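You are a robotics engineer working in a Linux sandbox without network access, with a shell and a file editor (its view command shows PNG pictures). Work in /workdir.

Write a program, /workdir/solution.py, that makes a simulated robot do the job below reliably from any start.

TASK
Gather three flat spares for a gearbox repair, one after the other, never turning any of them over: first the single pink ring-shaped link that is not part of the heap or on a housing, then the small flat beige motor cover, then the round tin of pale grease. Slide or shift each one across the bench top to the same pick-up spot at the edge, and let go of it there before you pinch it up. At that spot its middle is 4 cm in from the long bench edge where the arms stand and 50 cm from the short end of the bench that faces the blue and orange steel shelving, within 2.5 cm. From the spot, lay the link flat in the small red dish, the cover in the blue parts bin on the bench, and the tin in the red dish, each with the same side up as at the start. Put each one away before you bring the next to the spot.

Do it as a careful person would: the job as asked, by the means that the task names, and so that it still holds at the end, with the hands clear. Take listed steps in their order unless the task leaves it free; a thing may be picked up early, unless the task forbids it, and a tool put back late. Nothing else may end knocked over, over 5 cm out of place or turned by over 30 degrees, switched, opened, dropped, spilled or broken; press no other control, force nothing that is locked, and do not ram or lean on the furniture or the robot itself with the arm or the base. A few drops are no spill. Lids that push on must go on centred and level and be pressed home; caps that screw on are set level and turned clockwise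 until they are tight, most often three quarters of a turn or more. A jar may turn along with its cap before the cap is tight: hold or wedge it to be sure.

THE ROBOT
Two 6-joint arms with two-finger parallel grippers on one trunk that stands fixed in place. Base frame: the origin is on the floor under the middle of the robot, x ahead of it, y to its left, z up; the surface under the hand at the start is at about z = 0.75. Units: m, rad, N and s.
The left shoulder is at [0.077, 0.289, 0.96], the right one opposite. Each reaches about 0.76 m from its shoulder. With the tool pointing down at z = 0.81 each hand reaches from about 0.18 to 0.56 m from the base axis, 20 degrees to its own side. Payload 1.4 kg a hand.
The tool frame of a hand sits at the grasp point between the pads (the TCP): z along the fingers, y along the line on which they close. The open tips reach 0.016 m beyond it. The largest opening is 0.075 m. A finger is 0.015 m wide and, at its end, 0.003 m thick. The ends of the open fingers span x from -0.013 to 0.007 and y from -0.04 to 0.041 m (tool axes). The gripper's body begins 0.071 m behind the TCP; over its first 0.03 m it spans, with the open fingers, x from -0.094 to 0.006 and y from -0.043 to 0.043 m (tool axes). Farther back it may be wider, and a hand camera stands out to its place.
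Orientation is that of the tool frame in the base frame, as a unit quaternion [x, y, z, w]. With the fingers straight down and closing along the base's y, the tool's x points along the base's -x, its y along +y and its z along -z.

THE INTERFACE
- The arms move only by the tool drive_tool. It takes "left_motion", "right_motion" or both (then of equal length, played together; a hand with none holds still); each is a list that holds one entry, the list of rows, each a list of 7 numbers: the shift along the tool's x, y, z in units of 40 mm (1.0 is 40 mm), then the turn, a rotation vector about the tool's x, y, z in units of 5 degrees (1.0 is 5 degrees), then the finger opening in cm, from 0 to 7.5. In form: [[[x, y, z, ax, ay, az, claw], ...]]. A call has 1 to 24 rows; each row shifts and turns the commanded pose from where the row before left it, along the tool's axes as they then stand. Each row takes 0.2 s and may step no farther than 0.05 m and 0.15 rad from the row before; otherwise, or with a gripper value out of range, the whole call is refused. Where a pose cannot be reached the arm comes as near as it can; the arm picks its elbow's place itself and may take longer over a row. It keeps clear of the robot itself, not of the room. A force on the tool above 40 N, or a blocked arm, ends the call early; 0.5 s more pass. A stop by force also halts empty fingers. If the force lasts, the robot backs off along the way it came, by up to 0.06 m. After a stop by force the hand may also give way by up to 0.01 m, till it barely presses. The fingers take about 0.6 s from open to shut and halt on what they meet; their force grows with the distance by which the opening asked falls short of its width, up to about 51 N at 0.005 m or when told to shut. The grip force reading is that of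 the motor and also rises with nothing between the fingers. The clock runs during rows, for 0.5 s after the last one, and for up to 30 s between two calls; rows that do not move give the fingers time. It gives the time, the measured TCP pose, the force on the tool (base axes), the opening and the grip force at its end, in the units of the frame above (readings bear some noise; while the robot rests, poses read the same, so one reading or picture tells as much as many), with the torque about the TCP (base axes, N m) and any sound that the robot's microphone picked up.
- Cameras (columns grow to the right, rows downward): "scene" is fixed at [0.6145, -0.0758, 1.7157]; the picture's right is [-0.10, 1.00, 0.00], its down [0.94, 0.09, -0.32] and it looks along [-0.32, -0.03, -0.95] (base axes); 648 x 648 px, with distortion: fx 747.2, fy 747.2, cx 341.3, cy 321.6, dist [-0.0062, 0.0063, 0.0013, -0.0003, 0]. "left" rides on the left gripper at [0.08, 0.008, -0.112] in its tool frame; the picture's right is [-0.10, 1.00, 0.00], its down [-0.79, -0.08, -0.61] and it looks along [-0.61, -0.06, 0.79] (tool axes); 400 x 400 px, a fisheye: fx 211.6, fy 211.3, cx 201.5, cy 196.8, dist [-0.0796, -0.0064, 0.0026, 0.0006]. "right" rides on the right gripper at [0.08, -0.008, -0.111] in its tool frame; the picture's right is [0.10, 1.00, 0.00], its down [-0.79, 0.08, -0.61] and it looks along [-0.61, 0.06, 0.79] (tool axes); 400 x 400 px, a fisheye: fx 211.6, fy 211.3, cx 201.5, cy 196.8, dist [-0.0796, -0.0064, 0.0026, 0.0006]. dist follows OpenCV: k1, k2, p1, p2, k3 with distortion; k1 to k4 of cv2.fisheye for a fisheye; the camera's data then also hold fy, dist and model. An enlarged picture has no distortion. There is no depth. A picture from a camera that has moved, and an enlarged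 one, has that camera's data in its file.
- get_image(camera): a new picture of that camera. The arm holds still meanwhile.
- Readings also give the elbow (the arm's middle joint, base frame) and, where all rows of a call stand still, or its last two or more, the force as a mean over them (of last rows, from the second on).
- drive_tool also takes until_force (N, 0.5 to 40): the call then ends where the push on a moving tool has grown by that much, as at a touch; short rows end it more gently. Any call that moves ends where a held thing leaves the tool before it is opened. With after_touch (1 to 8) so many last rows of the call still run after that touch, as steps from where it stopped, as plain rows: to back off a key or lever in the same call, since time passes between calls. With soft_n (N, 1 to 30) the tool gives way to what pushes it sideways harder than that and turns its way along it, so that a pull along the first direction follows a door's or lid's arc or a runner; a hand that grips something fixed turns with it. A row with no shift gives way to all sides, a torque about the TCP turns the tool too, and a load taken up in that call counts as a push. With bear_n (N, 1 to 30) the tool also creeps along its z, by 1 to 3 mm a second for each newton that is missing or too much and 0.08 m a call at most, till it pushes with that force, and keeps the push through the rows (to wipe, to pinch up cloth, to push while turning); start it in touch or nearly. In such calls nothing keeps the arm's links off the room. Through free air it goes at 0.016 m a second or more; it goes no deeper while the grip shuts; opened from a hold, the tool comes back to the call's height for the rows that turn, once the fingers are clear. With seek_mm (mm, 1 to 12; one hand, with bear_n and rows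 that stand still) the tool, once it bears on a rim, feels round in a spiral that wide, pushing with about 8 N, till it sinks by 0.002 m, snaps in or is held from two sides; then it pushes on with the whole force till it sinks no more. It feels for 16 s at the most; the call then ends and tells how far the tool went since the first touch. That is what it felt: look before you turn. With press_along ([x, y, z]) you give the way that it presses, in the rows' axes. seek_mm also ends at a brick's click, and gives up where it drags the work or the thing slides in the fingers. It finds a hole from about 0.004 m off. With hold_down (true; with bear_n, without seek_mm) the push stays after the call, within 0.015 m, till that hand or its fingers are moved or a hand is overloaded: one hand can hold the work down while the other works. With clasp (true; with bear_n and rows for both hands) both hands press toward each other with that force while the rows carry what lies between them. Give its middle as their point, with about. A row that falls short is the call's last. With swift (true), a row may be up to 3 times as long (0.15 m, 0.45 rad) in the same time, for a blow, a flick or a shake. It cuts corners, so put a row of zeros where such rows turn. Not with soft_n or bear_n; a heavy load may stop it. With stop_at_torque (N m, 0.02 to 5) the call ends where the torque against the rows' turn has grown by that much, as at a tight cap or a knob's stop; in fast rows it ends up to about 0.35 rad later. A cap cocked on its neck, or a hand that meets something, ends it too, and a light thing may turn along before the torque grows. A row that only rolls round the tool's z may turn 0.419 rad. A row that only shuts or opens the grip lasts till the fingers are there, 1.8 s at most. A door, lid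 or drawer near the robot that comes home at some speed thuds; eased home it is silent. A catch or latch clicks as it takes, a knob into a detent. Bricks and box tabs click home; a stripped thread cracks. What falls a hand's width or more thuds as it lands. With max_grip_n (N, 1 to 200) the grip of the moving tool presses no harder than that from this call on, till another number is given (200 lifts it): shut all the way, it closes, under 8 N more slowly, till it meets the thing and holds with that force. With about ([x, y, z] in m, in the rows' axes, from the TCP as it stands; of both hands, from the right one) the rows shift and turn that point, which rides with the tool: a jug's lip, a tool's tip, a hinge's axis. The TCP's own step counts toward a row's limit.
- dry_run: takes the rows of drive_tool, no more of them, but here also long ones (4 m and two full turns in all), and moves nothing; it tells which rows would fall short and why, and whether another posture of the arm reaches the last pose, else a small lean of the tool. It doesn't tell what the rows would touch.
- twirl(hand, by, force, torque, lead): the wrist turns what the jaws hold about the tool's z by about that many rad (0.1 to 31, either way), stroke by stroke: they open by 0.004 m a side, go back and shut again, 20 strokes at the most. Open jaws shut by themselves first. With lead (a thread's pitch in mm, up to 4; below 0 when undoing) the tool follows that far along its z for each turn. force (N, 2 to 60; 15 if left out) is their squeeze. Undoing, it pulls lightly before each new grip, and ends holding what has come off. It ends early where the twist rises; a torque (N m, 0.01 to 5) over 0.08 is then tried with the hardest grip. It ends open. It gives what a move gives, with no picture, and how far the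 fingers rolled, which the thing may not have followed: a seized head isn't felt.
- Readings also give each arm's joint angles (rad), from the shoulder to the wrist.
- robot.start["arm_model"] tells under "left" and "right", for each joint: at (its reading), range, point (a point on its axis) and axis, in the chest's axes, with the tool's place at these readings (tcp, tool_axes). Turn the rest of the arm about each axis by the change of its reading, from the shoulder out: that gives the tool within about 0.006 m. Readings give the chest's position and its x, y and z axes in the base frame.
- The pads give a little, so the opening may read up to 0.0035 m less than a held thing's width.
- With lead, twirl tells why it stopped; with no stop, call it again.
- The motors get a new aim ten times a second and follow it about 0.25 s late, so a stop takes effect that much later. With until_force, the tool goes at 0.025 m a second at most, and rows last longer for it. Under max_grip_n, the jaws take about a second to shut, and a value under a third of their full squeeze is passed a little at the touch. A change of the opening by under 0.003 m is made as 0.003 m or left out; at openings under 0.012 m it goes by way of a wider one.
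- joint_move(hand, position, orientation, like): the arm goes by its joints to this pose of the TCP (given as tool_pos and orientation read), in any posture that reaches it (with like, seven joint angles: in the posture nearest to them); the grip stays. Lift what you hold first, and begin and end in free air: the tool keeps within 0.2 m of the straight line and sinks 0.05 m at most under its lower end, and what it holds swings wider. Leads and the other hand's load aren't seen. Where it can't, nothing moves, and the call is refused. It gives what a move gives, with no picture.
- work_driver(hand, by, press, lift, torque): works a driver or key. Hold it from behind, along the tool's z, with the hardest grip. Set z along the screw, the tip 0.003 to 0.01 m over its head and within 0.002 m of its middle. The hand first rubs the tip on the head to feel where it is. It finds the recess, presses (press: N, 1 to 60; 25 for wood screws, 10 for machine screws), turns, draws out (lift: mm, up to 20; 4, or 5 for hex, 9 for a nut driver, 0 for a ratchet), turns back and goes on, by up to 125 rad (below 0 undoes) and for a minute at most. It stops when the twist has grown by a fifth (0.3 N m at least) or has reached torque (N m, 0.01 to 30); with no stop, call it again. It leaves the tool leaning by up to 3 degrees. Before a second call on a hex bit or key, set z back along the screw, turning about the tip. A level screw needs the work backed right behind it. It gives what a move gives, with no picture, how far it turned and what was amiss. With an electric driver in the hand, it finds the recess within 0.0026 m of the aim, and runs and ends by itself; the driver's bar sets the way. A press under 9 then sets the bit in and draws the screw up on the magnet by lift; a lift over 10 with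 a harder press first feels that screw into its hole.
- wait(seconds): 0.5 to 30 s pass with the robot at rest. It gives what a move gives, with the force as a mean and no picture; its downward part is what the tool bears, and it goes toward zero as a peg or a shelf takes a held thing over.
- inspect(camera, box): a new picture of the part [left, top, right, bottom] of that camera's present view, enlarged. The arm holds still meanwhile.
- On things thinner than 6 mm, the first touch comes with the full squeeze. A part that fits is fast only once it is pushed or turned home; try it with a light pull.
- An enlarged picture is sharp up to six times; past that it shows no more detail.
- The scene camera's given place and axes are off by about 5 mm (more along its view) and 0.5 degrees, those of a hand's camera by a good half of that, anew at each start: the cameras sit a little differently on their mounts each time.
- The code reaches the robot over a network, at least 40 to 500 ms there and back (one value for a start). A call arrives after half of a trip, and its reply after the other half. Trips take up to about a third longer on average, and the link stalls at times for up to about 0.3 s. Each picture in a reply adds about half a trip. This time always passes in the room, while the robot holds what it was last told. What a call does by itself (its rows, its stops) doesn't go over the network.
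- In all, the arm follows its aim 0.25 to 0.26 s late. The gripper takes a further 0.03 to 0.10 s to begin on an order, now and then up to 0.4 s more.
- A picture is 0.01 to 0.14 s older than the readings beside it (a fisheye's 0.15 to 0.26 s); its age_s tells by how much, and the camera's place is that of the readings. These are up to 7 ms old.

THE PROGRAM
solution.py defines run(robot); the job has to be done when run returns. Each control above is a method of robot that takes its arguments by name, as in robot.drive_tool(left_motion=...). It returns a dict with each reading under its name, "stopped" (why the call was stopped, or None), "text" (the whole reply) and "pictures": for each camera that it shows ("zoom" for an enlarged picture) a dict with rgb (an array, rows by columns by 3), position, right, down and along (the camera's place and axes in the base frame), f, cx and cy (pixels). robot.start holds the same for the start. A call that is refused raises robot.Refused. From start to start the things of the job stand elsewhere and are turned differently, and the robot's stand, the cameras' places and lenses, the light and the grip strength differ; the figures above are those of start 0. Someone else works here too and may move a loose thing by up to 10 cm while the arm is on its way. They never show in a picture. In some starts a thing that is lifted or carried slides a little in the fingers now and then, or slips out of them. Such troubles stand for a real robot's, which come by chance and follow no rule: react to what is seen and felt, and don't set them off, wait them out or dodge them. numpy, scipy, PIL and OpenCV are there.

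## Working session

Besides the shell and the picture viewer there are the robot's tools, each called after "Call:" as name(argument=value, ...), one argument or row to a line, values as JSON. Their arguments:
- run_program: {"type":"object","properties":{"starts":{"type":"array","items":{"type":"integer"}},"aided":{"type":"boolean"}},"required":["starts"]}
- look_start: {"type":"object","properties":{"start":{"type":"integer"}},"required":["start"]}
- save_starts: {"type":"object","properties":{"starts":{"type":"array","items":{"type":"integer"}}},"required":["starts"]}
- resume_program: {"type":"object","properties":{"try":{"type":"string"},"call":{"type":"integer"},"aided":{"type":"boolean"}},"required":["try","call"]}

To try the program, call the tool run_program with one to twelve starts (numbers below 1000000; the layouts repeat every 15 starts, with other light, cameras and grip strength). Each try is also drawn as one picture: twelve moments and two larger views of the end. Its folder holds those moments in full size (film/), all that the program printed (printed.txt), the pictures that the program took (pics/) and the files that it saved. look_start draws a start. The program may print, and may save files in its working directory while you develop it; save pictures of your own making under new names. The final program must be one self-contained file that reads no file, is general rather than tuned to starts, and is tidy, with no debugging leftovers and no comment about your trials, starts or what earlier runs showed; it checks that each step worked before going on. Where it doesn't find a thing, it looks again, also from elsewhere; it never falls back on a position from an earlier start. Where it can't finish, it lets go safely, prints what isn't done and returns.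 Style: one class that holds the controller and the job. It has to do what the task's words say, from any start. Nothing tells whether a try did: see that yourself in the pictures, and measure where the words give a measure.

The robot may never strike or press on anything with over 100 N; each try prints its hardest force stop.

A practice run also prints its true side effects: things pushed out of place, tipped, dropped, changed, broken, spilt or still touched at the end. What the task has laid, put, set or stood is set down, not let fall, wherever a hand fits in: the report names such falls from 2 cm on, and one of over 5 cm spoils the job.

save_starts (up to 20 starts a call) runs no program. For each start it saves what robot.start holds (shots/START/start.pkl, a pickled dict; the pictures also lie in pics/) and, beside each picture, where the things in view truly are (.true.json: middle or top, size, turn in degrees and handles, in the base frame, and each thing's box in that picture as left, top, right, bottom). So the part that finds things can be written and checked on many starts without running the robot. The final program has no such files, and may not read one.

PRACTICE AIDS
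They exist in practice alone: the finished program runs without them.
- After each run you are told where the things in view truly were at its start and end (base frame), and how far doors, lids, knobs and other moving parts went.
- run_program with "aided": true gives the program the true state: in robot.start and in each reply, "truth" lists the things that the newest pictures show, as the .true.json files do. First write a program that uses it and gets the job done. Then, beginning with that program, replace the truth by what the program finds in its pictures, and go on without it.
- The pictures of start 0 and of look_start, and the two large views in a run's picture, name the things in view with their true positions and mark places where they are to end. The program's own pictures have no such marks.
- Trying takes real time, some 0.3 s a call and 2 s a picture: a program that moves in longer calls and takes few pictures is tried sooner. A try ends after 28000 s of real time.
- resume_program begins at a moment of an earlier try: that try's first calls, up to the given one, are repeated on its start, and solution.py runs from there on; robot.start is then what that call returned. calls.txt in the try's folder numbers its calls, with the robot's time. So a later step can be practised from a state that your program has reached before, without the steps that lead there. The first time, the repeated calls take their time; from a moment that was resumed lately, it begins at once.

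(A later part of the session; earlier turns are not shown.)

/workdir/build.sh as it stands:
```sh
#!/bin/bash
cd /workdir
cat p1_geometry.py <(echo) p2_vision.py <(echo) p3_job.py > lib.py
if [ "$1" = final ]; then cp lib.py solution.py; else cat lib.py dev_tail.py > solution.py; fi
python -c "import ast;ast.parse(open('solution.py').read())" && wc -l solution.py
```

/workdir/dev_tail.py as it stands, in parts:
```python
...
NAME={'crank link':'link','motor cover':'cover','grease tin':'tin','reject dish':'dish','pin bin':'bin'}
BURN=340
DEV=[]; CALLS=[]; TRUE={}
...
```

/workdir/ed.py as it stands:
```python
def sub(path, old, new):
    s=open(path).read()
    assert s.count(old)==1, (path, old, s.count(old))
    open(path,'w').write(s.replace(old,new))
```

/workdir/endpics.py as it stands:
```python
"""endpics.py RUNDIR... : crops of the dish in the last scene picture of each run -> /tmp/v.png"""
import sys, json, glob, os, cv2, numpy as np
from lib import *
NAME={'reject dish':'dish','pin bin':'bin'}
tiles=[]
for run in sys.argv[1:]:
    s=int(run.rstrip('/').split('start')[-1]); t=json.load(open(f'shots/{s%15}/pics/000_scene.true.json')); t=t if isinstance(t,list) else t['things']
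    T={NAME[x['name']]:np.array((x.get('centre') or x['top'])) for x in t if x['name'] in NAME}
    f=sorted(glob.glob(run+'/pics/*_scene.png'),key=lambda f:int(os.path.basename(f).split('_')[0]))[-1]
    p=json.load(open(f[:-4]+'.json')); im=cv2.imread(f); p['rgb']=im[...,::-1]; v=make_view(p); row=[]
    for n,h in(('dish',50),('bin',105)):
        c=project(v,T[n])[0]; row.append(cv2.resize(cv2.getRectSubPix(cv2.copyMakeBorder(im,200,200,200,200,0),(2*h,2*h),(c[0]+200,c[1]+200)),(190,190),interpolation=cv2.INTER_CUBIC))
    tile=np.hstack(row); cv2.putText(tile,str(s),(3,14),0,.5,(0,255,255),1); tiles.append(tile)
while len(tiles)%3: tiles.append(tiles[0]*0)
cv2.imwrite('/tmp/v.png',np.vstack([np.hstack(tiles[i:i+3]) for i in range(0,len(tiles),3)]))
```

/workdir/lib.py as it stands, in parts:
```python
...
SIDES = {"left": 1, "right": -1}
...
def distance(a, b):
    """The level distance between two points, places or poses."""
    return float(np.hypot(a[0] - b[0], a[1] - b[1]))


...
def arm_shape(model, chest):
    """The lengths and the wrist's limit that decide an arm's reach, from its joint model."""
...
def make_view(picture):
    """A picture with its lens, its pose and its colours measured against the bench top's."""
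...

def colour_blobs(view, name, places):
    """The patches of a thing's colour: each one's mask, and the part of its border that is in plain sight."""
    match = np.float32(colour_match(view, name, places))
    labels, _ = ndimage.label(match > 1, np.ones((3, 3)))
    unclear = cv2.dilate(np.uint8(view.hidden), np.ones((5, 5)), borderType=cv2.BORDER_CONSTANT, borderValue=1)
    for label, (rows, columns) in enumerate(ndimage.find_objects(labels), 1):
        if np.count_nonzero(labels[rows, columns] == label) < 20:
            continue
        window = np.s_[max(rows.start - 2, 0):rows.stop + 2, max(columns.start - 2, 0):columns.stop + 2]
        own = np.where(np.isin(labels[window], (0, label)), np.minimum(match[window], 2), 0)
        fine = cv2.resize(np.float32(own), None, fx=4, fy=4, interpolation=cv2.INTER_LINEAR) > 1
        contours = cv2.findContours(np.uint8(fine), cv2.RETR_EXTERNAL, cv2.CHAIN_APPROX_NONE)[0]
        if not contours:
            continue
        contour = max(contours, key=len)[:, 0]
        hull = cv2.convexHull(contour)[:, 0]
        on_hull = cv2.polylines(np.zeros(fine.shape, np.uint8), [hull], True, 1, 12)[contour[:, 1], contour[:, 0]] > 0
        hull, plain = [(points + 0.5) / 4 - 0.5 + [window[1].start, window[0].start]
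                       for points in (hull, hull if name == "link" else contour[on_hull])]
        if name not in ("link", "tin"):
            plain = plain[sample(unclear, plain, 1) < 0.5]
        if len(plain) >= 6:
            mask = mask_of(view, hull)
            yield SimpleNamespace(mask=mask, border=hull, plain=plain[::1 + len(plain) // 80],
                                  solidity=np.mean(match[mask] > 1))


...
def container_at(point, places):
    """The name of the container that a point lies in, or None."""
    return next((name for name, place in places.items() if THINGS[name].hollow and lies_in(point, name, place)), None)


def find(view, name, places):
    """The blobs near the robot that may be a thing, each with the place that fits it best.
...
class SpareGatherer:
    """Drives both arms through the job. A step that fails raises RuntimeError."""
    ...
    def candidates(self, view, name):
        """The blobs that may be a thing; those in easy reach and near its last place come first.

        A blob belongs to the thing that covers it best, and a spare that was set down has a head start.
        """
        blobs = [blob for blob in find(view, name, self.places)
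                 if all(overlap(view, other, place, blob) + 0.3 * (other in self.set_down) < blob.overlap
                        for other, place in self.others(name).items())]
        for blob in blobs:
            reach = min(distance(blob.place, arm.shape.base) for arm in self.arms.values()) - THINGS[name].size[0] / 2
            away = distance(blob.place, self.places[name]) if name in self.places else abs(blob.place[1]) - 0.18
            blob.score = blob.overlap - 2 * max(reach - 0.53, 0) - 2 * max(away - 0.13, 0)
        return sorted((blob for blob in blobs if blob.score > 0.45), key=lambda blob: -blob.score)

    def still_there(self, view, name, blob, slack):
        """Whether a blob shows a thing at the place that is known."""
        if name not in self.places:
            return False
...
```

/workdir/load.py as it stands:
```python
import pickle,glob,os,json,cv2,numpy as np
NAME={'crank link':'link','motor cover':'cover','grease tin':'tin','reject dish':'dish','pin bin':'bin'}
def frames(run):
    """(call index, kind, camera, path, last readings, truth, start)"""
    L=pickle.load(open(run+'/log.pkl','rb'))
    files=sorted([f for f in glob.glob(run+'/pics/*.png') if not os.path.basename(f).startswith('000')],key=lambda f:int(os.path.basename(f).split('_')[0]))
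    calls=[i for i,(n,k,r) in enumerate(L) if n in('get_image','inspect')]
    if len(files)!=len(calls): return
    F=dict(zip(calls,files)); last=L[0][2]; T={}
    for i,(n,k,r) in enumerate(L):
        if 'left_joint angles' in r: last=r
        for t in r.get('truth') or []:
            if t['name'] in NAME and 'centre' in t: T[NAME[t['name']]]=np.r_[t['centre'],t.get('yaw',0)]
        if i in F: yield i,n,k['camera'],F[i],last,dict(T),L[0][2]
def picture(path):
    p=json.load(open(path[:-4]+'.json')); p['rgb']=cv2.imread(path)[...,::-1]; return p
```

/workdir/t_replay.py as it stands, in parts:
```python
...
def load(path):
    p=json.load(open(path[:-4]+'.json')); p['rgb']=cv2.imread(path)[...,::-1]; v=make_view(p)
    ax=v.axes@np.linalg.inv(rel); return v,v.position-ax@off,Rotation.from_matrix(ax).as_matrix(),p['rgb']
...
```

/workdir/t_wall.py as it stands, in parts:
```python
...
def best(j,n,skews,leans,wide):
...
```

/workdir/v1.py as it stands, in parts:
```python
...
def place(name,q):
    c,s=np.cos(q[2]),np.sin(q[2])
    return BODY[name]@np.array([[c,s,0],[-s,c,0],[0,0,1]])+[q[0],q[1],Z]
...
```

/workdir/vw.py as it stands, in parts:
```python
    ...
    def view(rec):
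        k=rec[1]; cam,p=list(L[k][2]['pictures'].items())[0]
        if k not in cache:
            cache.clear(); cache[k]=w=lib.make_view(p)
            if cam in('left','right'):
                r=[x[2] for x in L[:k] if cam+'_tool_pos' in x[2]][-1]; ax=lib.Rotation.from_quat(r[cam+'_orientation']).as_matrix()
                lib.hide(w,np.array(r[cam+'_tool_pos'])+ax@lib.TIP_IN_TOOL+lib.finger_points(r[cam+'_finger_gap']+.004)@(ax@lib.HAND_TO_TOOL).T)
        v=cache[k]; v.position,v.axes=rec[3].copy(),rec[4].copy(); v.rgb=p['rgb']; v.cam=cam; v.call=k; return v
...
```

```bash
cd /workdir && cat > ratio2.py <<'EOF'
import glob,json,cv2,numpy as np,collections,os,pickle
from lib import *
from load import frames,picture
R=collections.defaultdict(list)
runs=[d for d in sorted(glob.glob('runs/0[2-5]*_start*')) if os.path.exists(d+'/views.pkl') and os.path.exists(d+'/log.pkl') and not d.startswith('runs/055')]
for d in runs:
    F={i:(f,cam) for i,n,cam,f,*_ in frames(d)}; done=set()
    for kind,call,n,pos,axes,places,TRUE in pickle.load(open(d+'/views.pkl','rb')):
        if kind!='note' or n!='cover' or call not in F or call in done or 'cover' not in TRUE: continue
        done.add(call); v=make_view(picture(F[call][0])); v.position,v.axes=pos,axes
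        for b in find(v,'cover',places):
            if not b.sure: continue
            k=('cover' if distance(b.place,TRUE['cover'])<.035 else 'other','bin' if container_at(b.place,places) else 'bench','hand' if v.fisheye else 'zoom')
            R[k].append((np.median(v.red[b.mask])/np.median((v.red-v.blue)[b.mask]),b.overlap))
print(len(runs))
for k,a in sorted(R.items()):
    a=np.array(a,float); print(k,len(a),'ratio',np.round(np.percentile(a[:,0],[0,2,50,98,100]),2),'overlap',np.round(np.percentile(a[:,1],[0,2,50,100]),2))
EOF
time python ratio2.py
```

```text
156
('cover', 'bench', 'hand') 663 ratio [0.25 0.28 0.31 0.34 0.38] overlap [0.79 0.89 0.94 0.98]
('cover', 'bench', 'zoom') 278 ratio [0.12 0.29 0.31 0.34 0.38] overlap [0.78 0.92 0.94 0.97]
('cover', 'bin', 'hand') 95 ratio [0.26 0.3  0.34 0.41 0.41] overlap [0.72 0.78 0.93 0.97]
('cover', 'bin', 'zoom') 36 ratio [0.31 0.31 0.33 0.39 0.39] overlap [0.85 0.89 0.95 0.96]
('other', 'bench', 'hand') 36 ratio [0.2  0.2  0.24 0.42 0.43] overlap [0.74 0.75 0.85 0.94]
('other', 'bench', 'zoom') 10 ratio [0.21 0.22 0.43 0.44 0.44] overlap [0.75 0.75 0.81 0.93]
real	1m37.096s
user	1m30.498s
sys	0m2.365s
```

```bash
cd /workdir && python - <<'EOF'
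from ed import sub
sub('p3_job.py','''        A blob belongs to the thing that covers it best, and a spare that was set down has a head start.
        """''','''        A blob belongs to the thing that covers it best. A spare that was set down has a head start, but it
        is not looked for far from there. What is brown like wood is hardly the cover.
        """''')
sub('p3_job.py','''            blob.score = blob.overlap - 2 * max(reach - 0.53, 0) - 2 * max(away - 0.13, 0)
''','''            blob.score = blob.overlap - 2 * max(reach - 0.53, 0) - 2 * max(away - 0.13, 0)
            if name in self.set_down and away > 0.13:
                blob.score = 0
            if name == "cover" and is_brown(view, blob.mask):
                blob.score -= 0.4
''')
sub('p2_vision.py','''def colour_blobs(view, name, places):''','''def is_brown(view, mask):
    """Whether a yellowish patch is too red to be beige."""
    red, blue = np.median(view.red[mask]), np.median(view.blue[mask])
    return red > 0.4 * (red - blue)


def colour_blobs(view, name, places):''')
EOF
./build.sh dev
cat > t_cand.py <<'EOF'
import glob,pickle,os,numpy as np
from lib import *
from load import frames,picture
J=SpareGatherer.__new__(SpareGatherer)
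d='runs/055_start268'; L=pickle.load(open(d+'/log.pkl','rb')); st=L[0][2]
J.arms={h:SimpleNamespace(shape=arm_shape(st['arm_model'][h],st['chest position'])) for h in SIDES}
F={i:f for i,n,cam,f,*_ in frames(d)}
for kind,call,n,pos,axes,places,TRUE in pickle.load(open(d+'/views.pkl','rb')):
    if kind=='note' and n=='cover' and call==204:
        v=make_view(picture(F[call])); J.places=places
        for sd in(set(),{'cover'}):
            J.set_down=sd; print(sd,[(np.round(b.place[:2],3),round(b.score,2)) for b in J.candidates(v,'cover')],[round(b.overlap,2) for b in find(v,'cover',places)])
EOF
python t_cand.py
```

```text
1477 solution.py
set() [] [np.float64(0.83)]
{'cover'} [] [np.float64(0.83)]
```

Call:
run_program(
  starts=[268,269,271,274,275,276,277],
  aided=true,
)

```text
start 268: the program ran to its end; ended at 569 s after 441 calls; force stops 0; side effects: none; picture: runs/056_start268/film.png
truly, at the start (base frame, m): crank link middle [0.448, -0.118, 0.752], turned -78.0 degrees; bare bench strip top [0.395, 0.3, 0.75], turned 90.0 degrees; reject dish top [0.487, 0.082, 0.754], turned 94.0 degrees; motor cover middle [0.344, 0.058, 0.756], turned -20.0 degrees; pin bin top [0.555, -0.238, 0.754], turned 178.0 degrees; grease tin middle [0.329, 0.127, 0.76], turned -96.0 degrees; reject dish middle [0.487, 0.082, 0.762], turned 94.0 degrees
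truly, at the end (base frame, m): crank link middle [0.492, 0.106, 0.756], turned -23.0 degrees; bare bench strip top [0.395, 0.3, 0.75], turned 90.0 degrees; reject dish top [0.487, 0.082, 0.754], turned 94.0 degrees; motor cover middle [0.54, -0.265, 0.76], turned 178.0 degrees; pin bin top [0.555, -0.238, 0.754], turned 178.0 degrees; grease tin middle [0.492, 0.07, 0.764], turned 55.0 degrees; bare housing middle [0.611, 0.446, 0.761], turned 81.0 degrees; pin bin middle [0.555, -0.238, 0.787], turned 178.0 degrees
truly, parts that move: count key slides from 0 (shut) to 2 (open) mm: -0 at the start, -0 to -0 on the way, -0 at the end; zero key slides from 0 (shut) to 2 (open) mm: -0 at the start, -0 to -0 on the way, -0 at the end; contact arm turns from -4 (shut) to 100 (open) degrees: 100 at the start, 100 to 100 on the way, 100 at the end
Trouble with the link: the fingers do not hold it.
Trouble with the link: the hand's camera does not see it.
Trouble with the tin: the left hand stopped (stopped in row 15 (left hand): the held thing left the tool; the commanded pose is now the measured one).
The link lies in the dish.
The cover lies in the bin.
The tin lies in the dish.

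start 269: the program ran to its end; ended at 332 s after 290 calls; force stops 0; side effects: none; picture: runs/056_start269/film.png
truly, at the start (base frame, m): crank link middle [0.386, -0.169, 0.752], turned 74.0 degrees; bare bench strip top [0.345, 0.3, 0.75], turned 90.0 degrees; reject dish top [0.433, 0.063, 0.754], turned -98.0 degrees; motor cover middle [0.305, 0.011, 0.756], turned 8.0 degrees; pin bin top [0.606, -0.186, 0.754], turned -177.0 degrees; grease tin middle [0.323, 0.121, 0.76], turned 136.0 degrees; reject dish middle [0.433, 0.063, 0.762], turned -98.0 degrees; pin bin middle [0.606, -0.186, 0.787], turned -177.0 degrees; marker pen middle [0.61, 0.03, 0.759], turned 102.0 degrees; rubber stamp middle [0.65, -0.32, 0.789], turned -180.0 degrees
truly, at the end (base frame, m): crank link middle [0.429, 0.041, 0.756], turned 143.0 degrees; bare bench strip top [0.345, 0.3, 0.75], turned 90.0 degrees; reject dish top [0.433, 0.063, 0.754], turned -98.0 degrees; motor cover middle [0.584, -0.226, 0.76], turned 2.0 degrees; pin bin top [0.606, -0.186, 0.754], turned -177.0 degrees; grease tin middle [0.438, 0.076, 0.764], turned -161.0 degrees; bare housing middle [0.561, 0.446, 0.761], turned 81.0 degrees; ink pad middle [0.575, -0.425, 0.758], turned 90.0 degrees
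truly, parts that move: contact arm turns from -4 (shut) to 100 (open) degrees: 100 at the start, 100 to 100 on the way, 100 at the end; count key slides from 0 (shut) to 2 (open) mm: -0 at the start, -0 to -0 on the way, -0 at the end
The link lies in the dish.
The cover lies in the bin.
The tin lies in the dish.

start 271: the program ran to its end; ended at 426 s after 355 calls; force stops 0; side effects: none; picture: runs/056_start271/film.png
truly, at the start (base frame, m): crank link middle [0.449, -0.081, 0.752], turned 90.0 degrees; bare bench strip top [0.395, 0.3, 0.75], turned 90.0 degrees; reject dish top [0.488, -0.008, 0.754], turned -75.0 degrees; motor cover middle [0.39, -0.049, 0.756], turned -35.0 degrees; pin bin top [0.535, -0.21, 0.754], turned 101.0 degrees; grease tin middle [0.322, 0.156, 0.76], turned 157.0 degrees; pin bin middle [0.535, -0.21, 0.787], turned 101.0 degrees; reject dish middle [0.488, -0.008, 0.762], turned -75.0 degrees
truly, at the end (base frame, m): crank link middle [0.49, -0.03, 0.756], turned 2.0 degrees; bare bench strip top [0.395, 0.3, 0.75], turned 90.0 degrees; reject dish top [0.491, -0.009, 0.754], turned -74.0 degrees; motor cover middle [0.503, -0.218, 0.76], turned -169.0 degrees; pin bin top [0.535, -0.21, 0.754], turned 101.0 degrees; grease tin middle [0.491, 0.003, 0.764], turned 141.0 degrees; bare housing middle [0.611, 0.446, 0.761], turned 81.0 degrees; pin bin middle [0.535, -0.21, 0.787], turned 101.0 degrees
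truly, parts that move: count key slides from 0 (shut) to 2 (open) mm: -0 at the start, -0 to -0 on the way, -0 at the end; contact arm turns from -4 (shut) to 100 (open) degrees: 100 at the start, 100 to 100 on the way, 100 at the end
Trouble with the cover: it is no longer at the spot.
The link lies in the dish.
The cover lies in the bin.
The tin lies in the dish.

start 274: the program ran to its end; ended at 485 s after 324 calls; force stops 0; side effects: none; picture: runs/056_start274/film.png
truly, at the start (base frame, m): crank link middle [0.362, -0.142, 0.752], turned -179.0 degrees; bare bench strip top [0.345, 0.3, 0.75], turned 90.0 degrees; reject dish top [0.427, 0.019, 0.754], turned 58.0 degrees; motor cover middle [0.266, 0.013, 0.756], turned 40.0 degrees; pin bin top [0.508, -0.19, 0.754], turned -5.0 degrees; grease tin middle [0.316, 0.084, 0.76], turned 87.0 degrees; reject dish middle [0.427, 0.019, 0.762], turned 58.0 degrees; pin bin middle [0.508, -0.19, 0.787], turned -5.0 degrees; rubber stamp middle [0.65, -0.32, 0.789], turned -180.0 degrees; ink pad middle [0.575, -0.425, 0.758], turned 90.0 degrees; marker pen middle [0.61, 0.03, 0.759], turned 102.0 degrees
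truly, at the end (base frame, m): crank link middle [0.409, -0.002, 0.756], turned 118.0 degrees; bare bench strip top [0.345, 0.3, 0.75], turned 90.0 degrees; reject dish top [0.427, 0.019, 0.754], turned 58.0 degrees; motor cover middle [0.501, -0.226, 0.76], turned 85.0 degrees; pin bin top [0.508, -0.19, 0.754], turned -5.0 degrees; grease tin middle [0.431, 0.025, 0.764], turned -59.0 degrees; bare housing middle [0.561, 0.446, 0.761], turned 81.0 degrees; ink pad middle [0.575, -0.425, 0.758], turned 90.0 degrees; pin bin middle [0.508, -0.19, 0.787], turned -5.0 degrees
truly, parts that move: count key slides from 0 (shut) to 2 (open) mm: -0 at the start, -0 to -0 on the way, -0 at the end; zero key slides from 0 (shut) to 2 (open) mm: -0 at the start, -0 to -0 on the way, -0 at the end; contact arm turns from -4 (shut) to 100 (open) degrees: 100 at the start, 100 to 100 on the way, 100 at the end
The link lies in the dish.
The cover lies in the bin.
The tin lies in the dish.

start 275: the program ran to its end; ended at 333 s after 259 calls; force stops 0; side effects: none; picture: runs/056_start275/film.png
truly, at the start (base frame, m): crank link middle [0.371, -0.053, 0.752], turned -104.0 degrees; bare bench strip top [0.345, 0.35, 0.75], turned 90.0 degrees; reject dish top [0.45, 0.075, 0.754], turned 62.0 degrees; motor cover middle [0.232, 0.078, 0.756], turned -60.0 degrees; pin bin top [0.564, -0.122, 0.754], turned 112.0 degrees; grease tin middle [0.314, 0.101, 0.76], turned -28.0 degrees; reject dish middle [0.45, 0.075, 0.762], turned 62.0 degrees; pin bin middle [0.564, -0.122, 0.787], turned 112.0 degrees; marker pen middle [0.61, 0.08, 0.759], turned 102.0 degrees; rubber stamp middle [0.65, -0.27, 0.789], turned -180.0 degrees; ink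 pad middle [0.575, -0.375, 0.758], turned 90.0 degrees
truly, at the end (base frame, m): crank link middle [0.464, 0.095, 0.756], turned -57.0 degrees; bare bench strip top [0.345, 0.35, 0.75], turned 90.0 degrees; reject dish top [0.45, 0.075, 0.754], turned 62.0 degrees; motor cover middle [0.522, -0.14, 0.76], turned -158.0 degrees; pin bin top [0.564, -0.122, 0.754], turned 112.0 degrees; grease tin middle [0.445, 0.062, 0.764], turned -106.0 degrees; bare housing middle [0.561, 0.496, 0.761], turned 81.0 degrees; ink pad middle [0.575, -0.375, 0.758], turned 90.0 degrees
truly, parts that move: count key slides from 0 (shut) to 2 (open) mm: -0 at the start, -0 to -0 on the way, -0 at the end; zero key slides from 0 (shut) to 2 (open) mm: -0 at the start, -0 to -0 on the way, -0 at the end
The link lies in the dish.
The cover lies in the bin.
The tin lies in the dish.

start 276: the program ran to its end; ended at 419 s after 290 calls; force stops 0; side effects: none; picture: runs/056_start276/film.png
truly, at the start (base frame, m): crank link middle [0.477, 0.056, 0.752], turned -47.0 degrees; bare bench strip top [0.445, 0.35, 0.75], turned 90.0 degrees; reject dish top [0.555, 0.071, 0.754], turned -179.0 degrees; motor cover middle [0.391, 0.071, 0.756], turned 20.0 degrees; pin bin top [0.637, -0.109, 0.754], turned 100.0 degrees; grease tin middle [0.419, 0.226, 0.76], turned -131.0 degrees; reject dish middle [0.555, 0.071, 0.762], turned -179.0 degrees; pin bin middle [0.637, -0.109, 0.787], turned 100.0 degrees
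truly, at the end (base frame, m): crank link middle [0.536, 0.07, 0.756], turned -86.0 degrees; bare bench strip top [0.445, 0.35, 0.75], turned 90.0 degrees; reject dish top [0.557, 0.07, 0.754], turned -179.0 degrees; motor cover middle [0.583, -0.135, 0.76], turned 10.0 degrees; pin bin top [0.637, -0.109, 0.754], turned 100.0 degrees; grease tin middle [0.57, 0.068, 0.764], turned -71.0 degrees
truly, parts that move: contact arm turns from -4 (shut) to 100 (open) degrees: 100 at the start, 100 to 100 on the way, 100 at the end
The link lies in the dish.
The cover lies in the bin.
The tin lies in the dish.

start 277: the program ran to its end; ended at 336 s after 289 calls; force stops 0; side effects: none; picture: runs/056_start277/film.png
truly, at the start (base frame, m): crank link middle [0.436, -0.006, 0.752], turned 150.0 degrees; bare bench strip top [0.395, 0.3, 0.75], turned 90.0 degrees; reject dish top [0.494, 0.077, 0.754], turned 21.0 degrees; motor cover middle [0.34, 0.055, 0.756], turned -74.0 degrees; pin bin top [0.615, -0.157, 0.754], turned 97.0 degrees; grease tin middle [0.334, 0.164, 0.76], turned 25.0 degrees; reject dish middle [0.494, 0.077, 0.762], turned 21.0 degrees; pin bin middle [0.615, -0.157, 0.787], turned 97.0 degrees; marker pen middle [0.66, 0.03, 0.759], turned 102.0 degrees
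truly, at the end (base frame, m): crank link middle [0.469, 0.071, 0.756], turned 84.0 degrees; bare bench strip top [0.395, 0.3, 0.75], turned 90.0 degrees; reject dish top [0.495, 0.077, 0.754], turned 21.0 degrees; motor cover middle [0.573, -0.162, 0.76], turned -173.0 degrees; pin bin top [0.615, -0.157, 0.754], turned 97.0 degrees; grease tin middle [0.504, 0.08, 0.764], turned 105.0 degrees; bare housing middle [0.611, 0.446, 0.761], turned 81.0 degrees
truly, parts that move: contact arm turns from -4 (shut) to 100 (open) degrees: 100 at the start, 100 to 100 on the way, 100 at the end
The link lies in the dish.
The cover lies in the bin.
The tin lies in the dish.
```

```bash
cd /workdir && python summ.py runs/056_start* | cut -c1-250; sed -i 's/^BURN=340/BURN=0/' dev_tail.py; ./build.sh final; cp solution.py final_candidate_5.py; for i in 1 2 3; do cp p${i}_[gvj][eio]*.py p${i}_v5.py; done; awk 'length>120' solution.py | wc -l; python -m pyflakes solution.py 2>&1 | head; diff final_candidate_4.py final_candidate_5.py
```

```text
056_start268 t568 F14 | link 24,-7,z756,t0 cover 14,28,z760,t0 tin -12,-4,z764,t0 | moved dish 0/0 bin 0/0 
   
     sli link @29 !! the fingers do not hold it -> [ 450. -119.  752.] t0
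     sli link err 6 lift 2 tilt 2
     put link @97 !! the hand's camera does not see it -> [ 290. -122.  752.] t0
     sli link err 6 lift 1 tilt 1  put link drop 1 z 756 t0/3  sli cover err 2 lift 1 tilt 0  put cover drop 1 z 760 t0/2  sli tin err 3 lift 2 tilt 1
     put tin @334 !! the left hand stopped (stopped in row 15 (left hand): the held thing l -> [385.  -6. 760.] t0
     sli tin err 6 lift 2 tilt 2  put tin drop 0 z 764 t0/4
056_start269 t332 F10 | link 22,-1,z756,t0 cover 24,39,z760,t0 tin -14,3,z764,t0 | moved dish 0/0 bin 0/0 
     sli link err 9 lift 2 tilt 1  put link drop 2 z 756 t0/3  sli cover err 2 lift 4 tilt 3  put cover drop 1 z 760 t0/3  sli tin err 5 lift 2 tilt 1  put tin drop 0 z 764 t0/1
056_start271 t425 F10 | link 20,-7,z756,t0 cover -2,33,z760,t0 tin -12,3,z764,t0 | moved dish 3/1 bin 0/0 
     sli link err 3 lift 3 tilt 1  put link drop 0 z 756 t0/1  sli cover err 12 lift 4 tilt 1  sli cover err 2 lift 3 tilt 1
     put cover @187 !! it is no longer at the spot -> [328.   1. 756.] t0
     sli cover err 4 lift 3 tilt 1  put cover drop 0 z 760 t0/2  sli tin err 4 lift 1 tilt 1  put tin drop 1 z 764 t0/1
056_start274 t485 F11 | link -27,4,z756,t0 cover -4,-36,z760,t0 tin 7,-0,z764,t0 | moved dish 0/0 bin 0/0 
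     sli link err 8 lift 0 tilt 2  sli link err 3 lift 2 tilt 0  put link drop 0 z 756 t0/2  sli cover err 2 lift 1 tilt 3  put cover drop 3 z 760 t0/2  sli tin err 2 lift 1 tilt 2  put tin drop 1 z 764 t0/1
056_start275 t333 F11 | link 24,-3,z756,t0 cover -1,46,z760,t0 tin -14,-2,z764,t0 | moved dish 0/0 bin 0/0 
     sli link err 5 lift 1 tilt 2  put link drop 0 z 756 t0/1  sli cover err 3 lift 1 tilt 2  put cover drop 0 z 760 t0/5  sli tin err 3 lift 0 tilt 1  put tin drop 1 z 764 t0/1
056_start276 t418 F15 | link 21,-0,z756,t0 cover -16,58,z760,t0 tin -13,2,z764,t0 | moved dish 2/0 bin 0/0 
     sli link err 6 lift 1 tilt 4  put link drop 1 z 756 t0/1  sli cover err 3 lift 1 tilt 1  put cover drop 1 z 760 t0/1  sli tin err 1 lift 4 tilt 1  put tin drop 1 z 764 t0/2
056_start277 t336 F13 | link -26,4,z756,t0 cover 0,42,z760,t0 tin 9,-0,z764,t0 | moved dish 1/0 bin 0/0 
     sli link err 10 lift 0 tilt 2  put link drop 0 z 756 t0/2  sli cover err 4 lift 2 tilt 2  put cover drop 5 z 760 t0/4  sli tin err 2 lift 1 tilt 2  put tin drop 0 z 764 t0/2
1381 solution.py
0
python3.13: No module named pyflakes
339c339,341
<     colour -= bench_colour(view, colour)
---
>     bench = bench_colour(view, colour)
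>     colour -= bench
>     view.burnt_out = np.exp(bench.min()) - 4 > 252
472a475,480
> def is_brown(view, mask):
>     """Whether a yellowish patch is too red to be beige."""
>     red, blue = np.median(view.red[mask]), np.median(view.blue[mask])
>     return red > 0.4 * (red - blue)
> 
> 
1062c1070,1073
<         """Look at the bench from above and note what has moved; gives the view and the things in sight."""
---
>         """Look at the bench from above and note what has moved; gives the view and the things in sight.
> 
>         Small things fade in a picture that is burnt out, so its colours count double.
>         """
1063a1075,1076
>         if view.burnt_out:
>             view.red, view.blue = 2 * view.red, 2 * view.blue
1094c1107,1108
<         A blob belongs to the thing that covers it best, and a spare that was set down has a head start.
---
>         A blob belongs to the thing that covers it best. A spare that was set down has a head start, but it
>         is not looked for far from there. What is brown like wood is hardly the cover.
1102a1117,1120
>             if name in self.set_down and away > 0.13:
>                 blob.score = 0
>             if name == "cover" and is_brown(view, blob.mask):
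>                 blob.score -= 0.4
1200c1218
<             if len(view.landmarks) >= 3:
---
>             if len(view.landmarks) >= np.clip(len(self.places), 2, 3):
```

Call:
run_program(
  starts=[1063,1064,1065,1066,1067,1068,1069,1070,1071,1072,1073,1074],
)

```text
start 1063: the program ran to its end; ended at 333 s after 262 calls; force stops 0; side effects: none; picture: runs/057_start1063/film.png
truly, at the start (base frame, m): crank link middle [0.448, -0.118, 0.752], turned -78.0 degrees; bare bench strip top [0.395, 0.3, 0.75], turned 90.0 degrees; reject dish top [0.487, 0.082, 0.754], turned 94.0 degrees; motor cover middle [0.344, 0.058, 0.756], turned -20.0 degrees; pin bin top [0.555, -0.238, 0.754], turned 178.0 degrees; grease tin middle [0.329, 0.127, 0.76], turned -96.0 degrees; reject dish middle [0.487, 0.082, 0.762], turned 94.0 degrees; pin bin middle [0.555, -0.238, 0.787], turned 178.0 degrees; marker pen middle [0.66, 0.03, 0.759], turned 102.0 degrees
truly, at the end (base frame, m): crank link middle [0.493, 0.107, 0.756], turned -24.0 degrees; bare bench strip top [0.395, 0.3, 0.75], turned 90.0 degrees; reject dish top [0.487, 0.082, 0.754], turned 94.0 degrees; motor cover middle [0.545, -0.247, 0.76], turned 178.0 degrees; pin bin top [0.555, -0.238, 0.754], turned 178.0 degrees; grease tin middle [0.49, 0.073, 0.764], turned 27.0 degrees; bare housing middle [0.611, 0.446, 0.761], turned 81.0 degrees; pin bin middle [0.555, -0.238, 0.787], turned 178.0 degrees
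truly, parts that move: count key slides from 0 (shut) to 2 (open) mm: -0 at the start, -0 to -0 on the way, -0 at the end; zero key slides from 0 (shut) to 2 (open) mm: -0 at the start, -0 to -0 on the way, -0 at the end; contact arm turns from -4 (shut) to 100 (open) degrees: 100 at the start, 100 to 100 on the way, 100 at the end
The link lies in the dish.
The cover lies in the bin.
The tin lies in the dish.

start 1064: the program ran to its end; ended at 395 s after 322 calls; force stops 0; side effects: none; picture: runs/057_start1064/film.png
truly, at the start (base frame, m): crank link middle [0.386, -0.169, 0.752], turned 74.0 degrees; bare bench strip top [0.345, 0.3, 0.75], turned 90.0 degrees; reject dish top [0.433, 0.063, 0.754], turned -98.0 degrees; motor cover middle [0.305, 0.011, 0.756], turned 8.0 degrees; pin bin top [0.606, -0.186, 0.754], turned -177.0 degrees; grease tin middle [0.323, 0.121, 0.76], turned 136.0 degrees; reject dish middle [0.433, 0.063, 0.762], turned -98.0 degrees; marker pen middle [0.61, 0.03, 0.759], turned 102.0 degrees; pin bin middle [0.606, -0.186, 0.787], turned -177.0 degrees
truly, at the end (base frame, m): crank link middle [0.429, 0.041, 0.756], turned 143.0 degrees; bare bench strip top [0.345, 0.3, 0.75], turned 90.0 degrees; reject dish top [0.433, 0.063, 0.754], turned -98.0 degrees; motor cover middle [0.583, -0.223, 0.76], turned 3.0 degrees; pin bin top [0.606, -0.186, 0.754], turned -177.0 degrees; grease tin middle [0.437, 0.077, 0.764], turned 61.0 degrees; bare housing middle [0.561, 0.446, 0.761], turned 81.0 degrees; ink pad middle [0.575, -0.425, 0.758], turned 90.0 degrees
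truly, parts that move: count key slides from 0 (shut) to 2 (open) mm: -0 at the start, -0 to -0 on the way, -0 at the end; zero key slides from 0 (shut) to 2 (open) mm: -0 at the start, -0 to -0 on the way, -0 at the end; contact arm turns from -4 (shut) to 100 (open) degrees: 100 at the start, 100 to 100 on the way, 100 at the end
Trouble with the tin: the right hand stopped (stopped in row 8 (right hand): the held thing left the tool; the commanded pose is now the measured one).
The link lies in the dish.
The cover lies in the bin.
The tin lies in the dish.

start 1065: the program ran to its end; ended at 393 s after 314 calls; force stops 0; side effects: none; picture: runs/057_start1065/film.png
truly, at the start (base frame, m): crank link middle [0.416, -0.078, 0.752], turned 80.0 degrees; bare bench strip top [0.395, 0.25, 0.75], turned 90.0 degrees; reject dish top [0.484, 0.013, 0.754], turned 74.0 degrees; motor cover middle [0.291, -0.012, 0.756], turned -152.0 degrees; pin bin top [0.555, -0.252, 0.754], turned 93.0 degrees; grease tin middle [0.35, 0.065, 0.76], turned -95.0 degrees; reject dish middle [0.484, 0.013, 0.762], turned 74.0 degrees; pin bin middle [0.555, -0.252, 0.787], turned 93.0 degrees; marker pen middle [0.66, -0.02, 0.759], turned 102.0 degrees
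truly, at the end (base frame, m): crank link middle [0.472, -0.005, 0.756], turned 136.0 degrees; bare bench strip top [0.395, 0.25, 0.75], turned 90.0 degrees; reject dish top [0.483, 0.014, 0.754], turned 74.0 degrees; motor cover middle [0.513, -0.256, 0.76], turned -176.0 degrees; pin bin top [0.555, -0.252, 0.754], turned 93.0 degrees; grease tin middle [0.487, 0.027, 0.764], turned -127.0 degrees; pin bin middle [0.555, -0.252, 0.787], turned 93.0 degrees; bare housing middle [0.611, 0.396, 0.761], turned 81.0 degrees
truly, parts that move: count key slides from 0 (shut) to 2 (open) mm: -0 at the start, -0 to -0 on the way, -0 at the end; contact arm turns from -4 (shut) to 100 (open) degrees: 100 at the start, 100 to 100 on the way, 100 at the end
Trouble with the link: the left hand stopped (stopped in row 8 (left hand): the held thing left the tool; the commanded pose is now the measured one).
The link lies in the dish.
The cover lies in the bin.
The tin lies in the dish.

start 1066: the program ran to its end; ended at 326 s after 285 calls; force stops 0; side effects: none; picture: runs/057_start1066/film.png
truly, at the start (base frame, m): crank link middle [0.449, -0.081, 0.752], turned 90.0 degrees; bare bench strip top [0.395, 0.3, 0.75], turned 90.0 degrees; reject dish top [0.488, -0.008, 0.754], turned -75.0 degrees; motor cover middle [0.39, -0.049, 0.756], turned -35.0 degrees; pin bin top [0.535, -0.21, 0.754], turned 101.0 degrees; grease tin middle [0.322, 0.156, 0.76], turned 157.0 degrees; reject dish middle [0.488, -0.008, 0.762], turned -75.0 degrees; pin bin middle [0.535, -0.21, 0.787], turned 101.0 degrees
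truly, at the end (base frame, m): crank link middle [0.491, -0.029, 0.756], turned 2.0 degrees; bare bench strip top [0.395, 0.3, 0.75], turned 90.0 degrees; reject dish top [0.492, -0.008, 0.754], turned -74.0 degrees; motor cover middle [0.503, -0.218, 0.76], turned -169.0 degrees; pin bin top [0.535, -0.21, 0.754], turned 101.0 degrees; grease tin middle [0.487, 0.001, 0.764], turned 135.0 degrees; bare housing middle [0.611, 0.446, 0.761], turned 81.0 degrees; pin bin middle [0.535, -0.21, 0.787], turned 101.0 degrees
truly, parts that move: count key slides from 0 (shut) to 2 (open) mm: -0 at the start, -0 to -0 on the way, -0 at the end; contact arm turns from -4 (shut) to 100 (open) degrees: 100 at the start, 100 to 100 on the way, 100 at the end
The link lies in the dish.
The cover lies in the bin.
The tin lies in the dish.

start 1067: the program ran to its end; ended at 372 s after 276 calls; force stops 0; side effects: none; picture: runs/057_start1067/film.png
truly, at the start (base frame, m): crank link middle [0.466, -0.073, 0.752], turned -53.0 degrees; bare bench strip top [0.445, 0.3, 0.75], turned 90.0 degrees; reject dish top [0.535, 0.091, 0.754], turned 3.0 degrees; motor cover middle [0.383, 0.011, 0.756], turned -143.0 degrees; pin bin top [0.606, -0.209, 0.754], turned 1.0 degrees; grease tin middle [0.385, 0.112, 0.76], turned -42.0 degrees; reject dish middle [0.535, 0.091, 0.762], turned 3.0 degrees; pin bin middle [0.606, -0.209, 0.787], turned 1.0 degrees
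truly, at the end (base frame, m): crank link middle [0.51, 0.092, 0.756], turned 64.0 degrees; bare bench strip top [0.445, 0.3, 0.75], turned 90.0 degrees; reject dish top [0.535, 0.091, 0.754], turned 3.0 degrees; motor cover middle [0.579, -0.21, 0.76], turned -179.0 degrees; pin bin top [0.606, -0.209, 0.754], turned 1.0 degrees; grease tin middle [0.549, 0.092, 0.764], turned 57.0 degrees
truly, parts that move: count key slides from 0 (shut) to 2 (open) mm: -0 at the start, -0 to -0 on the way, -0 at the end; zero key slides from 0 (shut) to 2 (open) mm: -0 at the start, -0 to -0 on the way, -0 at the end; contact arm turns from -4 (shut) to 100 (open) degrees: 100 at the start, 100 to 100 on the way, 100 at the end
The link lies in the dish.
The cover lies in the bin.
The tin lies in the dish.

start 1068: the program ran to its end; ended at 400 s after 264 calls; force stops 0; side effects: none; picture: runs/057_start1068/film.png
truly, at the start (base frame, m): crank link middle [0.313, -0.159, 0.752], turned -90.0 degrees; bare bench strip top [0.345, 0.25, 0.75], turned 90.0 degrees; reject dish top [0.426, -0.05, 0.754], turned 170.0 degrees; motor cover middle [0.257, 0.021, 0.756], turned -39.0 degrees; pin bin top [0.484, -0.285, 0.754], turned -74.0 degrees; grease tin middle [0.289, 0.094, 0.76], turned -31.0 degrees; reject dish middle [0.426, -0.05, 0.762], turned 170.0 degrees; pin bin middle [0.484, -0.285, 0.787], turned -74.0 degrees; marker pen middle [0.61, -0.02, 0.759], turned 102.0 degrees
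truly, at the end (base frame, m): crank link middle [0.407, -0.039, 0.756], turned -129.0 degrees; bare bench strip top [0.345, 0.25, 0.75], turned 90.0 degrees; reject dish top [0.426, -0.05, 0.754], turned 170.0 degrees; motor cover middle [0.433, -0.301, 0.76], turned 17.0 degrees; pin bin top [0.484, -0.285, 0.754], turned -74.0 degrees; grease tin middle [0.437, -0.048, 0.764], turned -29.0 degrees; pin bin middle [0.484, -0.285, 0.787], turned -74.0 degrees; bare housing middle [0.561, 0.396, 0.761], turned 81.0 degrees; ink pad middle [0.575, -0.475, 0.758], turned 90.0 degrees; bare housing middle [0.559, 0.647, 0.761], turned 94.0 degrees; screw tray middle [0.615, 0.525, 0.758], turned 93.0 degrees
truly, parts that move: count key slides from 0 (shut) to 2 (open) mm: -0 at the start, -0 to -0 on the way, -0 at the end; contact arm turns from -4 (shut) to 100 (open) degrees: 100 at the start, 100 to 100 on the way, 100 at the end; zero key slides from 0 (shut) to 2 (open) mm: -0 at the start, -0 to -0 on the way, -0 at the end
The link lies in the dish.
The cover lies in the bin.
The tin lies in the dish.

start 1069: the program ran to its end; ended at 441 s after 297 calls; force stops 0; side effects: none; picture: runs/057_start1069/film.png
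truly, at the start (base frame, m): crank link middle [0.362, -0.142, 0.752], turned -179.0 degrees; bare bench strip top [0.345, 0.3, 0.75], turned 90.0 degrees; reject dish top [0.427, 0.019, 0.754], turned 58.0 degrees; motor cover middle [0.266, 0.013, 0.756], turned 40.0 degrees; pin bin top [0.508, -0.19, 0.754], turned -5.0 degrees; grease tin middle [0.316, 0.084, 0.76], turned 87.0 degrees; reject dish middle [0.427, 0.019, 0.762], turned 58.0 degrees; pin bin middle [0.508, -0.19, 0.787], turned -5.0 degrees; rubber stamp middle [0.65, -0.32, 0.789], turned -180.0 degrees; ink pad middle [0.575, -0.425, 0.758], turned 90.0 degrees; marker pen middle [0.61, 0.03, 0.759], turned 102.0 degrees
truly, at the end (base frame, m): crank link middle [0.415, 0.001, 0.756], turned 118.0 degrees; bare bench strip top [0.345, 0.3, 0.75], turned 90.0 degrees; reject dish top [0.428, 0.019, 0.754], turned 58.0 degrees; motor cover middle [0.51, -0.158, 0.76], turned -95.0 degrees; pin bin top [0.508, -0.19, 0.754], turned -5.0 degrees; grease tin middle [0.437, 0.024, 0.764], turned 161.0 degrees; bare housing middle [0.561, 0.446, 0.761], turned 81.0 degrees; ink pad middle [0.575, -0.425, 0.758], turned 90.0 degrees; pin bin middle [0.508, -0.19, 0.787], turned -5.0 degrees
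truly, parts that move: count key slides from 0 (shut) to 2 (open) mm: -0 at the start, -0 to -0 on the way, -0 at the end; zero key slides from 0 (shut) to 2 (open) mm: -0 at the start, -0 to -0 on the way, -0 at the end; contact arm turns from -4 (shut) to 100 (open) degrees: 100 at the start, 100 to 100 on the way, 100 at the end
The link lies in the dish.
The cover lies in the bin.
The tin lies in the dish.

start 1070: the program ran to its end; ended at 353 s after 257 calls; force stops 0; side effects: none; picture: runs/057_start1070/film.png
truly, at the start (base frame, m): crank link middle [0.371, -0.053, 0.752], turned -104.0 degrees; bare bench strip top [0.345, 0.35, 0.75], turned 90.0 degrees; reject dish top [0.45, 0.075, 0.754], turned 62.0 degrees; motor cover middle [0.232, 0.078, 0.756], turned -60.0 degrees; pin bin top [0.564, -0.122, 0.754], turned 112.0 degrees; grease tin middle [0.314, 0.101, 0.76], turned -28.0 degrees; reject dish middle [0.45, 0.075, 0.762], turned 62.0 degrees; pin bin middle [0.564, -0.122, 0.787], turned 112.0 degrees; marker pen middle [0.61, 0.08, 0.759], turned 102.0 degrees; rubber stamp middle [0.65, -0.27, 0.789], turned -180.0 degrees; ink pad middle [0.575, -0.375, 0.758], turned 90.0 degrees
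truly, at the end (base frame, m): crank link middle [0.47, 0.095, 0.756], turned -57.0 degrees; bare bench strip top [0.345, 0.35, 0.75], turned 90.0 degrees; reject dish top [0.451, 0.076, 0.754], turned 62.0 degrees; motor cover middle [0.527, -0.139, 0.76], turned -158.0 degrees; pin bin top [0.564, -0.122, 0.754], turned 112.0 degrees; grease tin middle [0.446, 0.065, 0.764], turned -96.0 degrees; bare housing middle [0.561, 0.496, 0.761], turned 81.0 degrees; ink pad middle [0.575, -0.375, 0.758], turned 90.0 degrees
truly, parts that move: contact arm turns from -4 (shut) to 100 (open) degrees: 100 at the start, 100 to 100 on the way, 100 at the end
The link lies in the dish.
The cover lies in the bin.
The tin lies in the dish.

start 1071: the program ran to its end; ended at 415 s after 309 calls; force stops 0; side effects: none; picture: runs/057_start1071/film.png
truly, at the start (base frame, m): crank link middle [0.477, 0.056, 0.752], turned -47.0 degrees; bare bench strip top [0.445, 0.35, 0.75], turned 90.0 degrees; reject dish top [0.555, 0.071, 0.754], turned -179.0 degrees; motor cover middle [0.391, 0.071, 0.756], turned 20.0 degrees; pin bin top [0.637, -0.109, 0.754], turned 100.0 degrees; grease tin middle [0.419, 0.226, 0.76], turned -131.0 degrees; reject dish middle [0.555, 0.071, 0.762], turned -179.0 degrees; pin bin middle [0.637, -0.109, 0.787], turned 100.0 degrees
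truly, at the end (base frame, m): crank link middle [0.535, 0.072, 0.756], turned -86.0 degrees; bare bench strip top [0.445, 0.35, 0.75], turned 90.0 degrees; reject dish top [0.556, 0.071, 0.754], turned -179.0 degrees; motor cover middle [0.58, -0.135, 0.76], turned 10.0 degrees; pin bin top [0.637, -0.109, 0.754], turned 100.0 degrees; grease tin middle [0.567, 0.074, 0.764], turned -103.0 degrees
truly, parts that move: contact arm turns from -4 (shut) to 100 (open) degrees: 100 at the start, 100 to 100 on the way, 100 at the end
Trouble with the link: the fingers do not hold it.
The link lies in the dish.
The cover lies in the bin.
The tin lies in the dish.

start 1072: the program ran to its end; ended at 374 s after 268 calls; force stops 0; side effects: none; picture: runs/057_start1072/film.png
truly, at the start (base frame, m): crank link middle [0.436, -0.006, 0.752], turned 150.0 degrees; bare bench strip top [0.395, 0.3, 0.75], turned 90.0 degrees; reject dish top [0.494, 0.077, 0.754], turned 21.0 degrees; motor cover middle [0.339, 0.055, 0.756], turned -74.0 degrees; pin bin top [0.615, -0.157, 0.754], turned 97.0 degrees; grease tin middle [0.334, 0.164, 0.76], turned 25.0 degrees; reject dish middle [0.494, 0.077, 0.762], turned 21.0 degrees; pin bin middle [0.615, -0.157, 0.787], turned 97.0 degrees; marker pen middle [0.66, 0.03, 0.759], turned 102.0 degrees
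truly, at the end (base frame, m): crank link middle [0.469, 0.074, 0.756], turned 83.0 degrees; bare bench strip top [0.395, 0.3, 0.75], turned 90.0 degrees; reject dish top [0.497, 0.079, 0.754], turned 21.0 degrees; motor cover middle [0.574, -0.164, 0.76], turned -173.0 degrees; pin bin top [0.615, -0.157, 0.754], turned 98.0 degrees; grease tin middle [0.507, 0.083, 0.764], turned 110.0 degrees; bare housing middle [0.611, 0.446, 0.761], turned 81.0 degrees; ink pad middle [0.625, -0.425, 0.758], turned 90.0 degrees
truly, parts that move: count key slides from 0 (shut) to 2 (open) mm: -0 at the start, -0 to -0 on the way, -0 at the end; zero key slides from 0 (shut) to 2 (open) mm: -0 at the start, -0 to -0 on the way, -0 at the end; contact arm turns from -4 (shut) to 100 (open) degrees: 100 at the start, 100 to 100 on the way, 100 at the end
The link lies in the dish.
The cover lies in the bin.
The tin lies in the dish.

start 1073: the program ran to its end; ended at 412 s after 343 calls; force stops 0; side effects: none; picture: runs/057_start1073/film.png
truly, at the start (base frame, m): crank link middle [0.37, -0.091, 0.752], turned -95.0 degrees; bare bench strip top [0.345, 0.3, 0.75], turned 90.0 degrees; reject dish top [0.455, 0.132, 0.754], turned 29.0 degrees; motor cover middle [0.265, 0.083, 0.756], turned 77.0 degrees; pin bin top [0.511, -0.14, 0.754], turned -84.0 degrees; grease tin middle [0.312, 0.195, 0.76], turned 73.0 degrees; pin bin middle [0.511, -0.14, 0.787], turned -84.0 degrees; reject dish middle [0.455, 0.132, 0.762], turned 29.0 degrees; marker pen middle [0.61, 0.03, 0.759], turned 102.0 degrees; rubber stamp middle [0.65, -0.32, 0.789], turned -180.0 degrees
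truly, at the end (base frame, m): crank link middle [0.478, 0.141, 0.756], turned -89.0 degrees; bare bench strip top [0.345, 0.3, 0.75], turned 90.0 degrees; reject dish top [0.455, 0.132, 0.754], turned 29.0 degrees; motor cover middle [0.476, -0.145, 0.76], turned 5.0 degrees; pin bin top [0.511, -0.14, 0.754], turned -84.0 degrees; grease tin middle [0.445, 0.128, 0.764], turned 80.0 degrees; bare housing middle [0.561, 0.446, 0.761], turned 81.0 degrees; ink pad middle [0.575, -0.425, 0.758], turned 90.0 degrees
truly, parts that move: count key slides from 0 (shut) to 2 (open) mm: -0 at the start, -0 to -0 on the way, -0 at the end; zero key slides from 0 (shut) to 2 (open) mm: -0 at the start, -0 to -0 on the way, -0 at the end
Trouble with the link: it is no longer at the spot.
The link lies in the dish.
The cover lies in the bin.
The tin lies in the dish.

start 1074: the program ran to its end; ended at 432 s after 330 calls; force stops 0; side effects: none; picture: runs/057_start1074/film.png
truly, at the start (base frame, m): crank link middle [0.45, 0.001, 0.752], turned 6.0 degrees; bare bench strip top [0.395, 0.35, 0.75], turned 90.0 degrees; reject dish top [0.493, 0.095, 0.754], turned 114.0 degrees; motor cover middle [0.403, 0.184, 0.756], turned 95.0 degrees; pin bin top [0.603, -0.123, 0.754], turned -106.0 degrees; grease tin middle [0.396, 0.282, 0.76], turned 78.0 degrees; reject dish middle [0.493, 0.095, 0.762], turned 114.0 degrees; pin bin middle [0.603, -0.123, 0.787], turned -106.0 degrees; marker pen middle [0.66, 0.08, 0.759], turned 102.0 degrees
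truly, at the end (base frame, m): crank link middle [0.492, 0.121, 0.756], turned -6.0 degrees; bare bench strip top [0.395, 0.35, 0.75], turned 90.0 degrees; reject dish top [0.493, 0.095, 0.754], turned 114.0 degrees; motor cover middle [0.548, -0.124, 0.76], turned -16.0 degrees; pin bin top [0.603, -0.123, 0.754], turned -106.0 degrees; grease tin middle [0.498, 0.088, 0.764], turned -133.0 degrees; bare housing middle [0.611, 0.496, 0.761], turned 81.0 degrees
truly, parts that move: zero key slides from 0 (shut) to 2 (open) mm: -0 at the start, -0 to -0 on the way, -0 at the end; count key slides from 0 (shut) to 2 (open) mm: -0 at the start, -0 to -0 on the way, -0 at the end; contact arm turns from -4 (shut) to 100 (open) degrees: 100 at the start, 100 to 100 on the way, 100 at the end
Trouble with the link: it is no longer at the spot.
The link lies in the dish.
The cover lies in the bin.
The tin lies in the dish.
```

```bash
cd /workdir; python judge.py runs/057_start* | sed 's/offset spread \[[^]]*\]//'; python endpics.py runs/057_start*; cmp solution.py final_candidate_5.py && cmp solution.py runs/057_start1074/solution.py && echo same
```

```text
057_start1063  link 4mm@82 | cover 4mm@167 | tin 2mm@251
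057_start1064  link 13mm@83 | cover 8mm@176 | tin 31mm@287 31mm@290 8mm@313
057_start1065  link 29mm@103 30mm@108 6mm@140 | cover 7mm@218 | tin 5mm@305
057_start1066  link 3mm@91 | cover 1mm@182 | tin 2mm@272
057_start1067  link 3mm@81 | cover 8mm@174 | tin 
057_start1068  link 4mm@83 | cover 7mm@168 | tin 6mm@258
057_start1069  link 4mm@91 9mm@123 | cover 2mm@206 | tin 7mm@291
057_start1070  link 1mm@76 | cover 2mm@169 | tin 2mm@250
057_start1071  link 3mm@76 3mm@102 2mm@135 | cover 1mm@214 | tin 3mm@301
057_start1072  link 7mm@74 | cover 9mm@162 | tin 6mm@257
057_start1073  link 7mm@105 4mm@159 4mm@161 | cover 6mm@244 | tin 60mm@338 10mm@338 8mm@340
057_start1074  link 5mm@75 59mm@79 2mm@142 | cover 5mm@229 | tin 4mm@324
same
```

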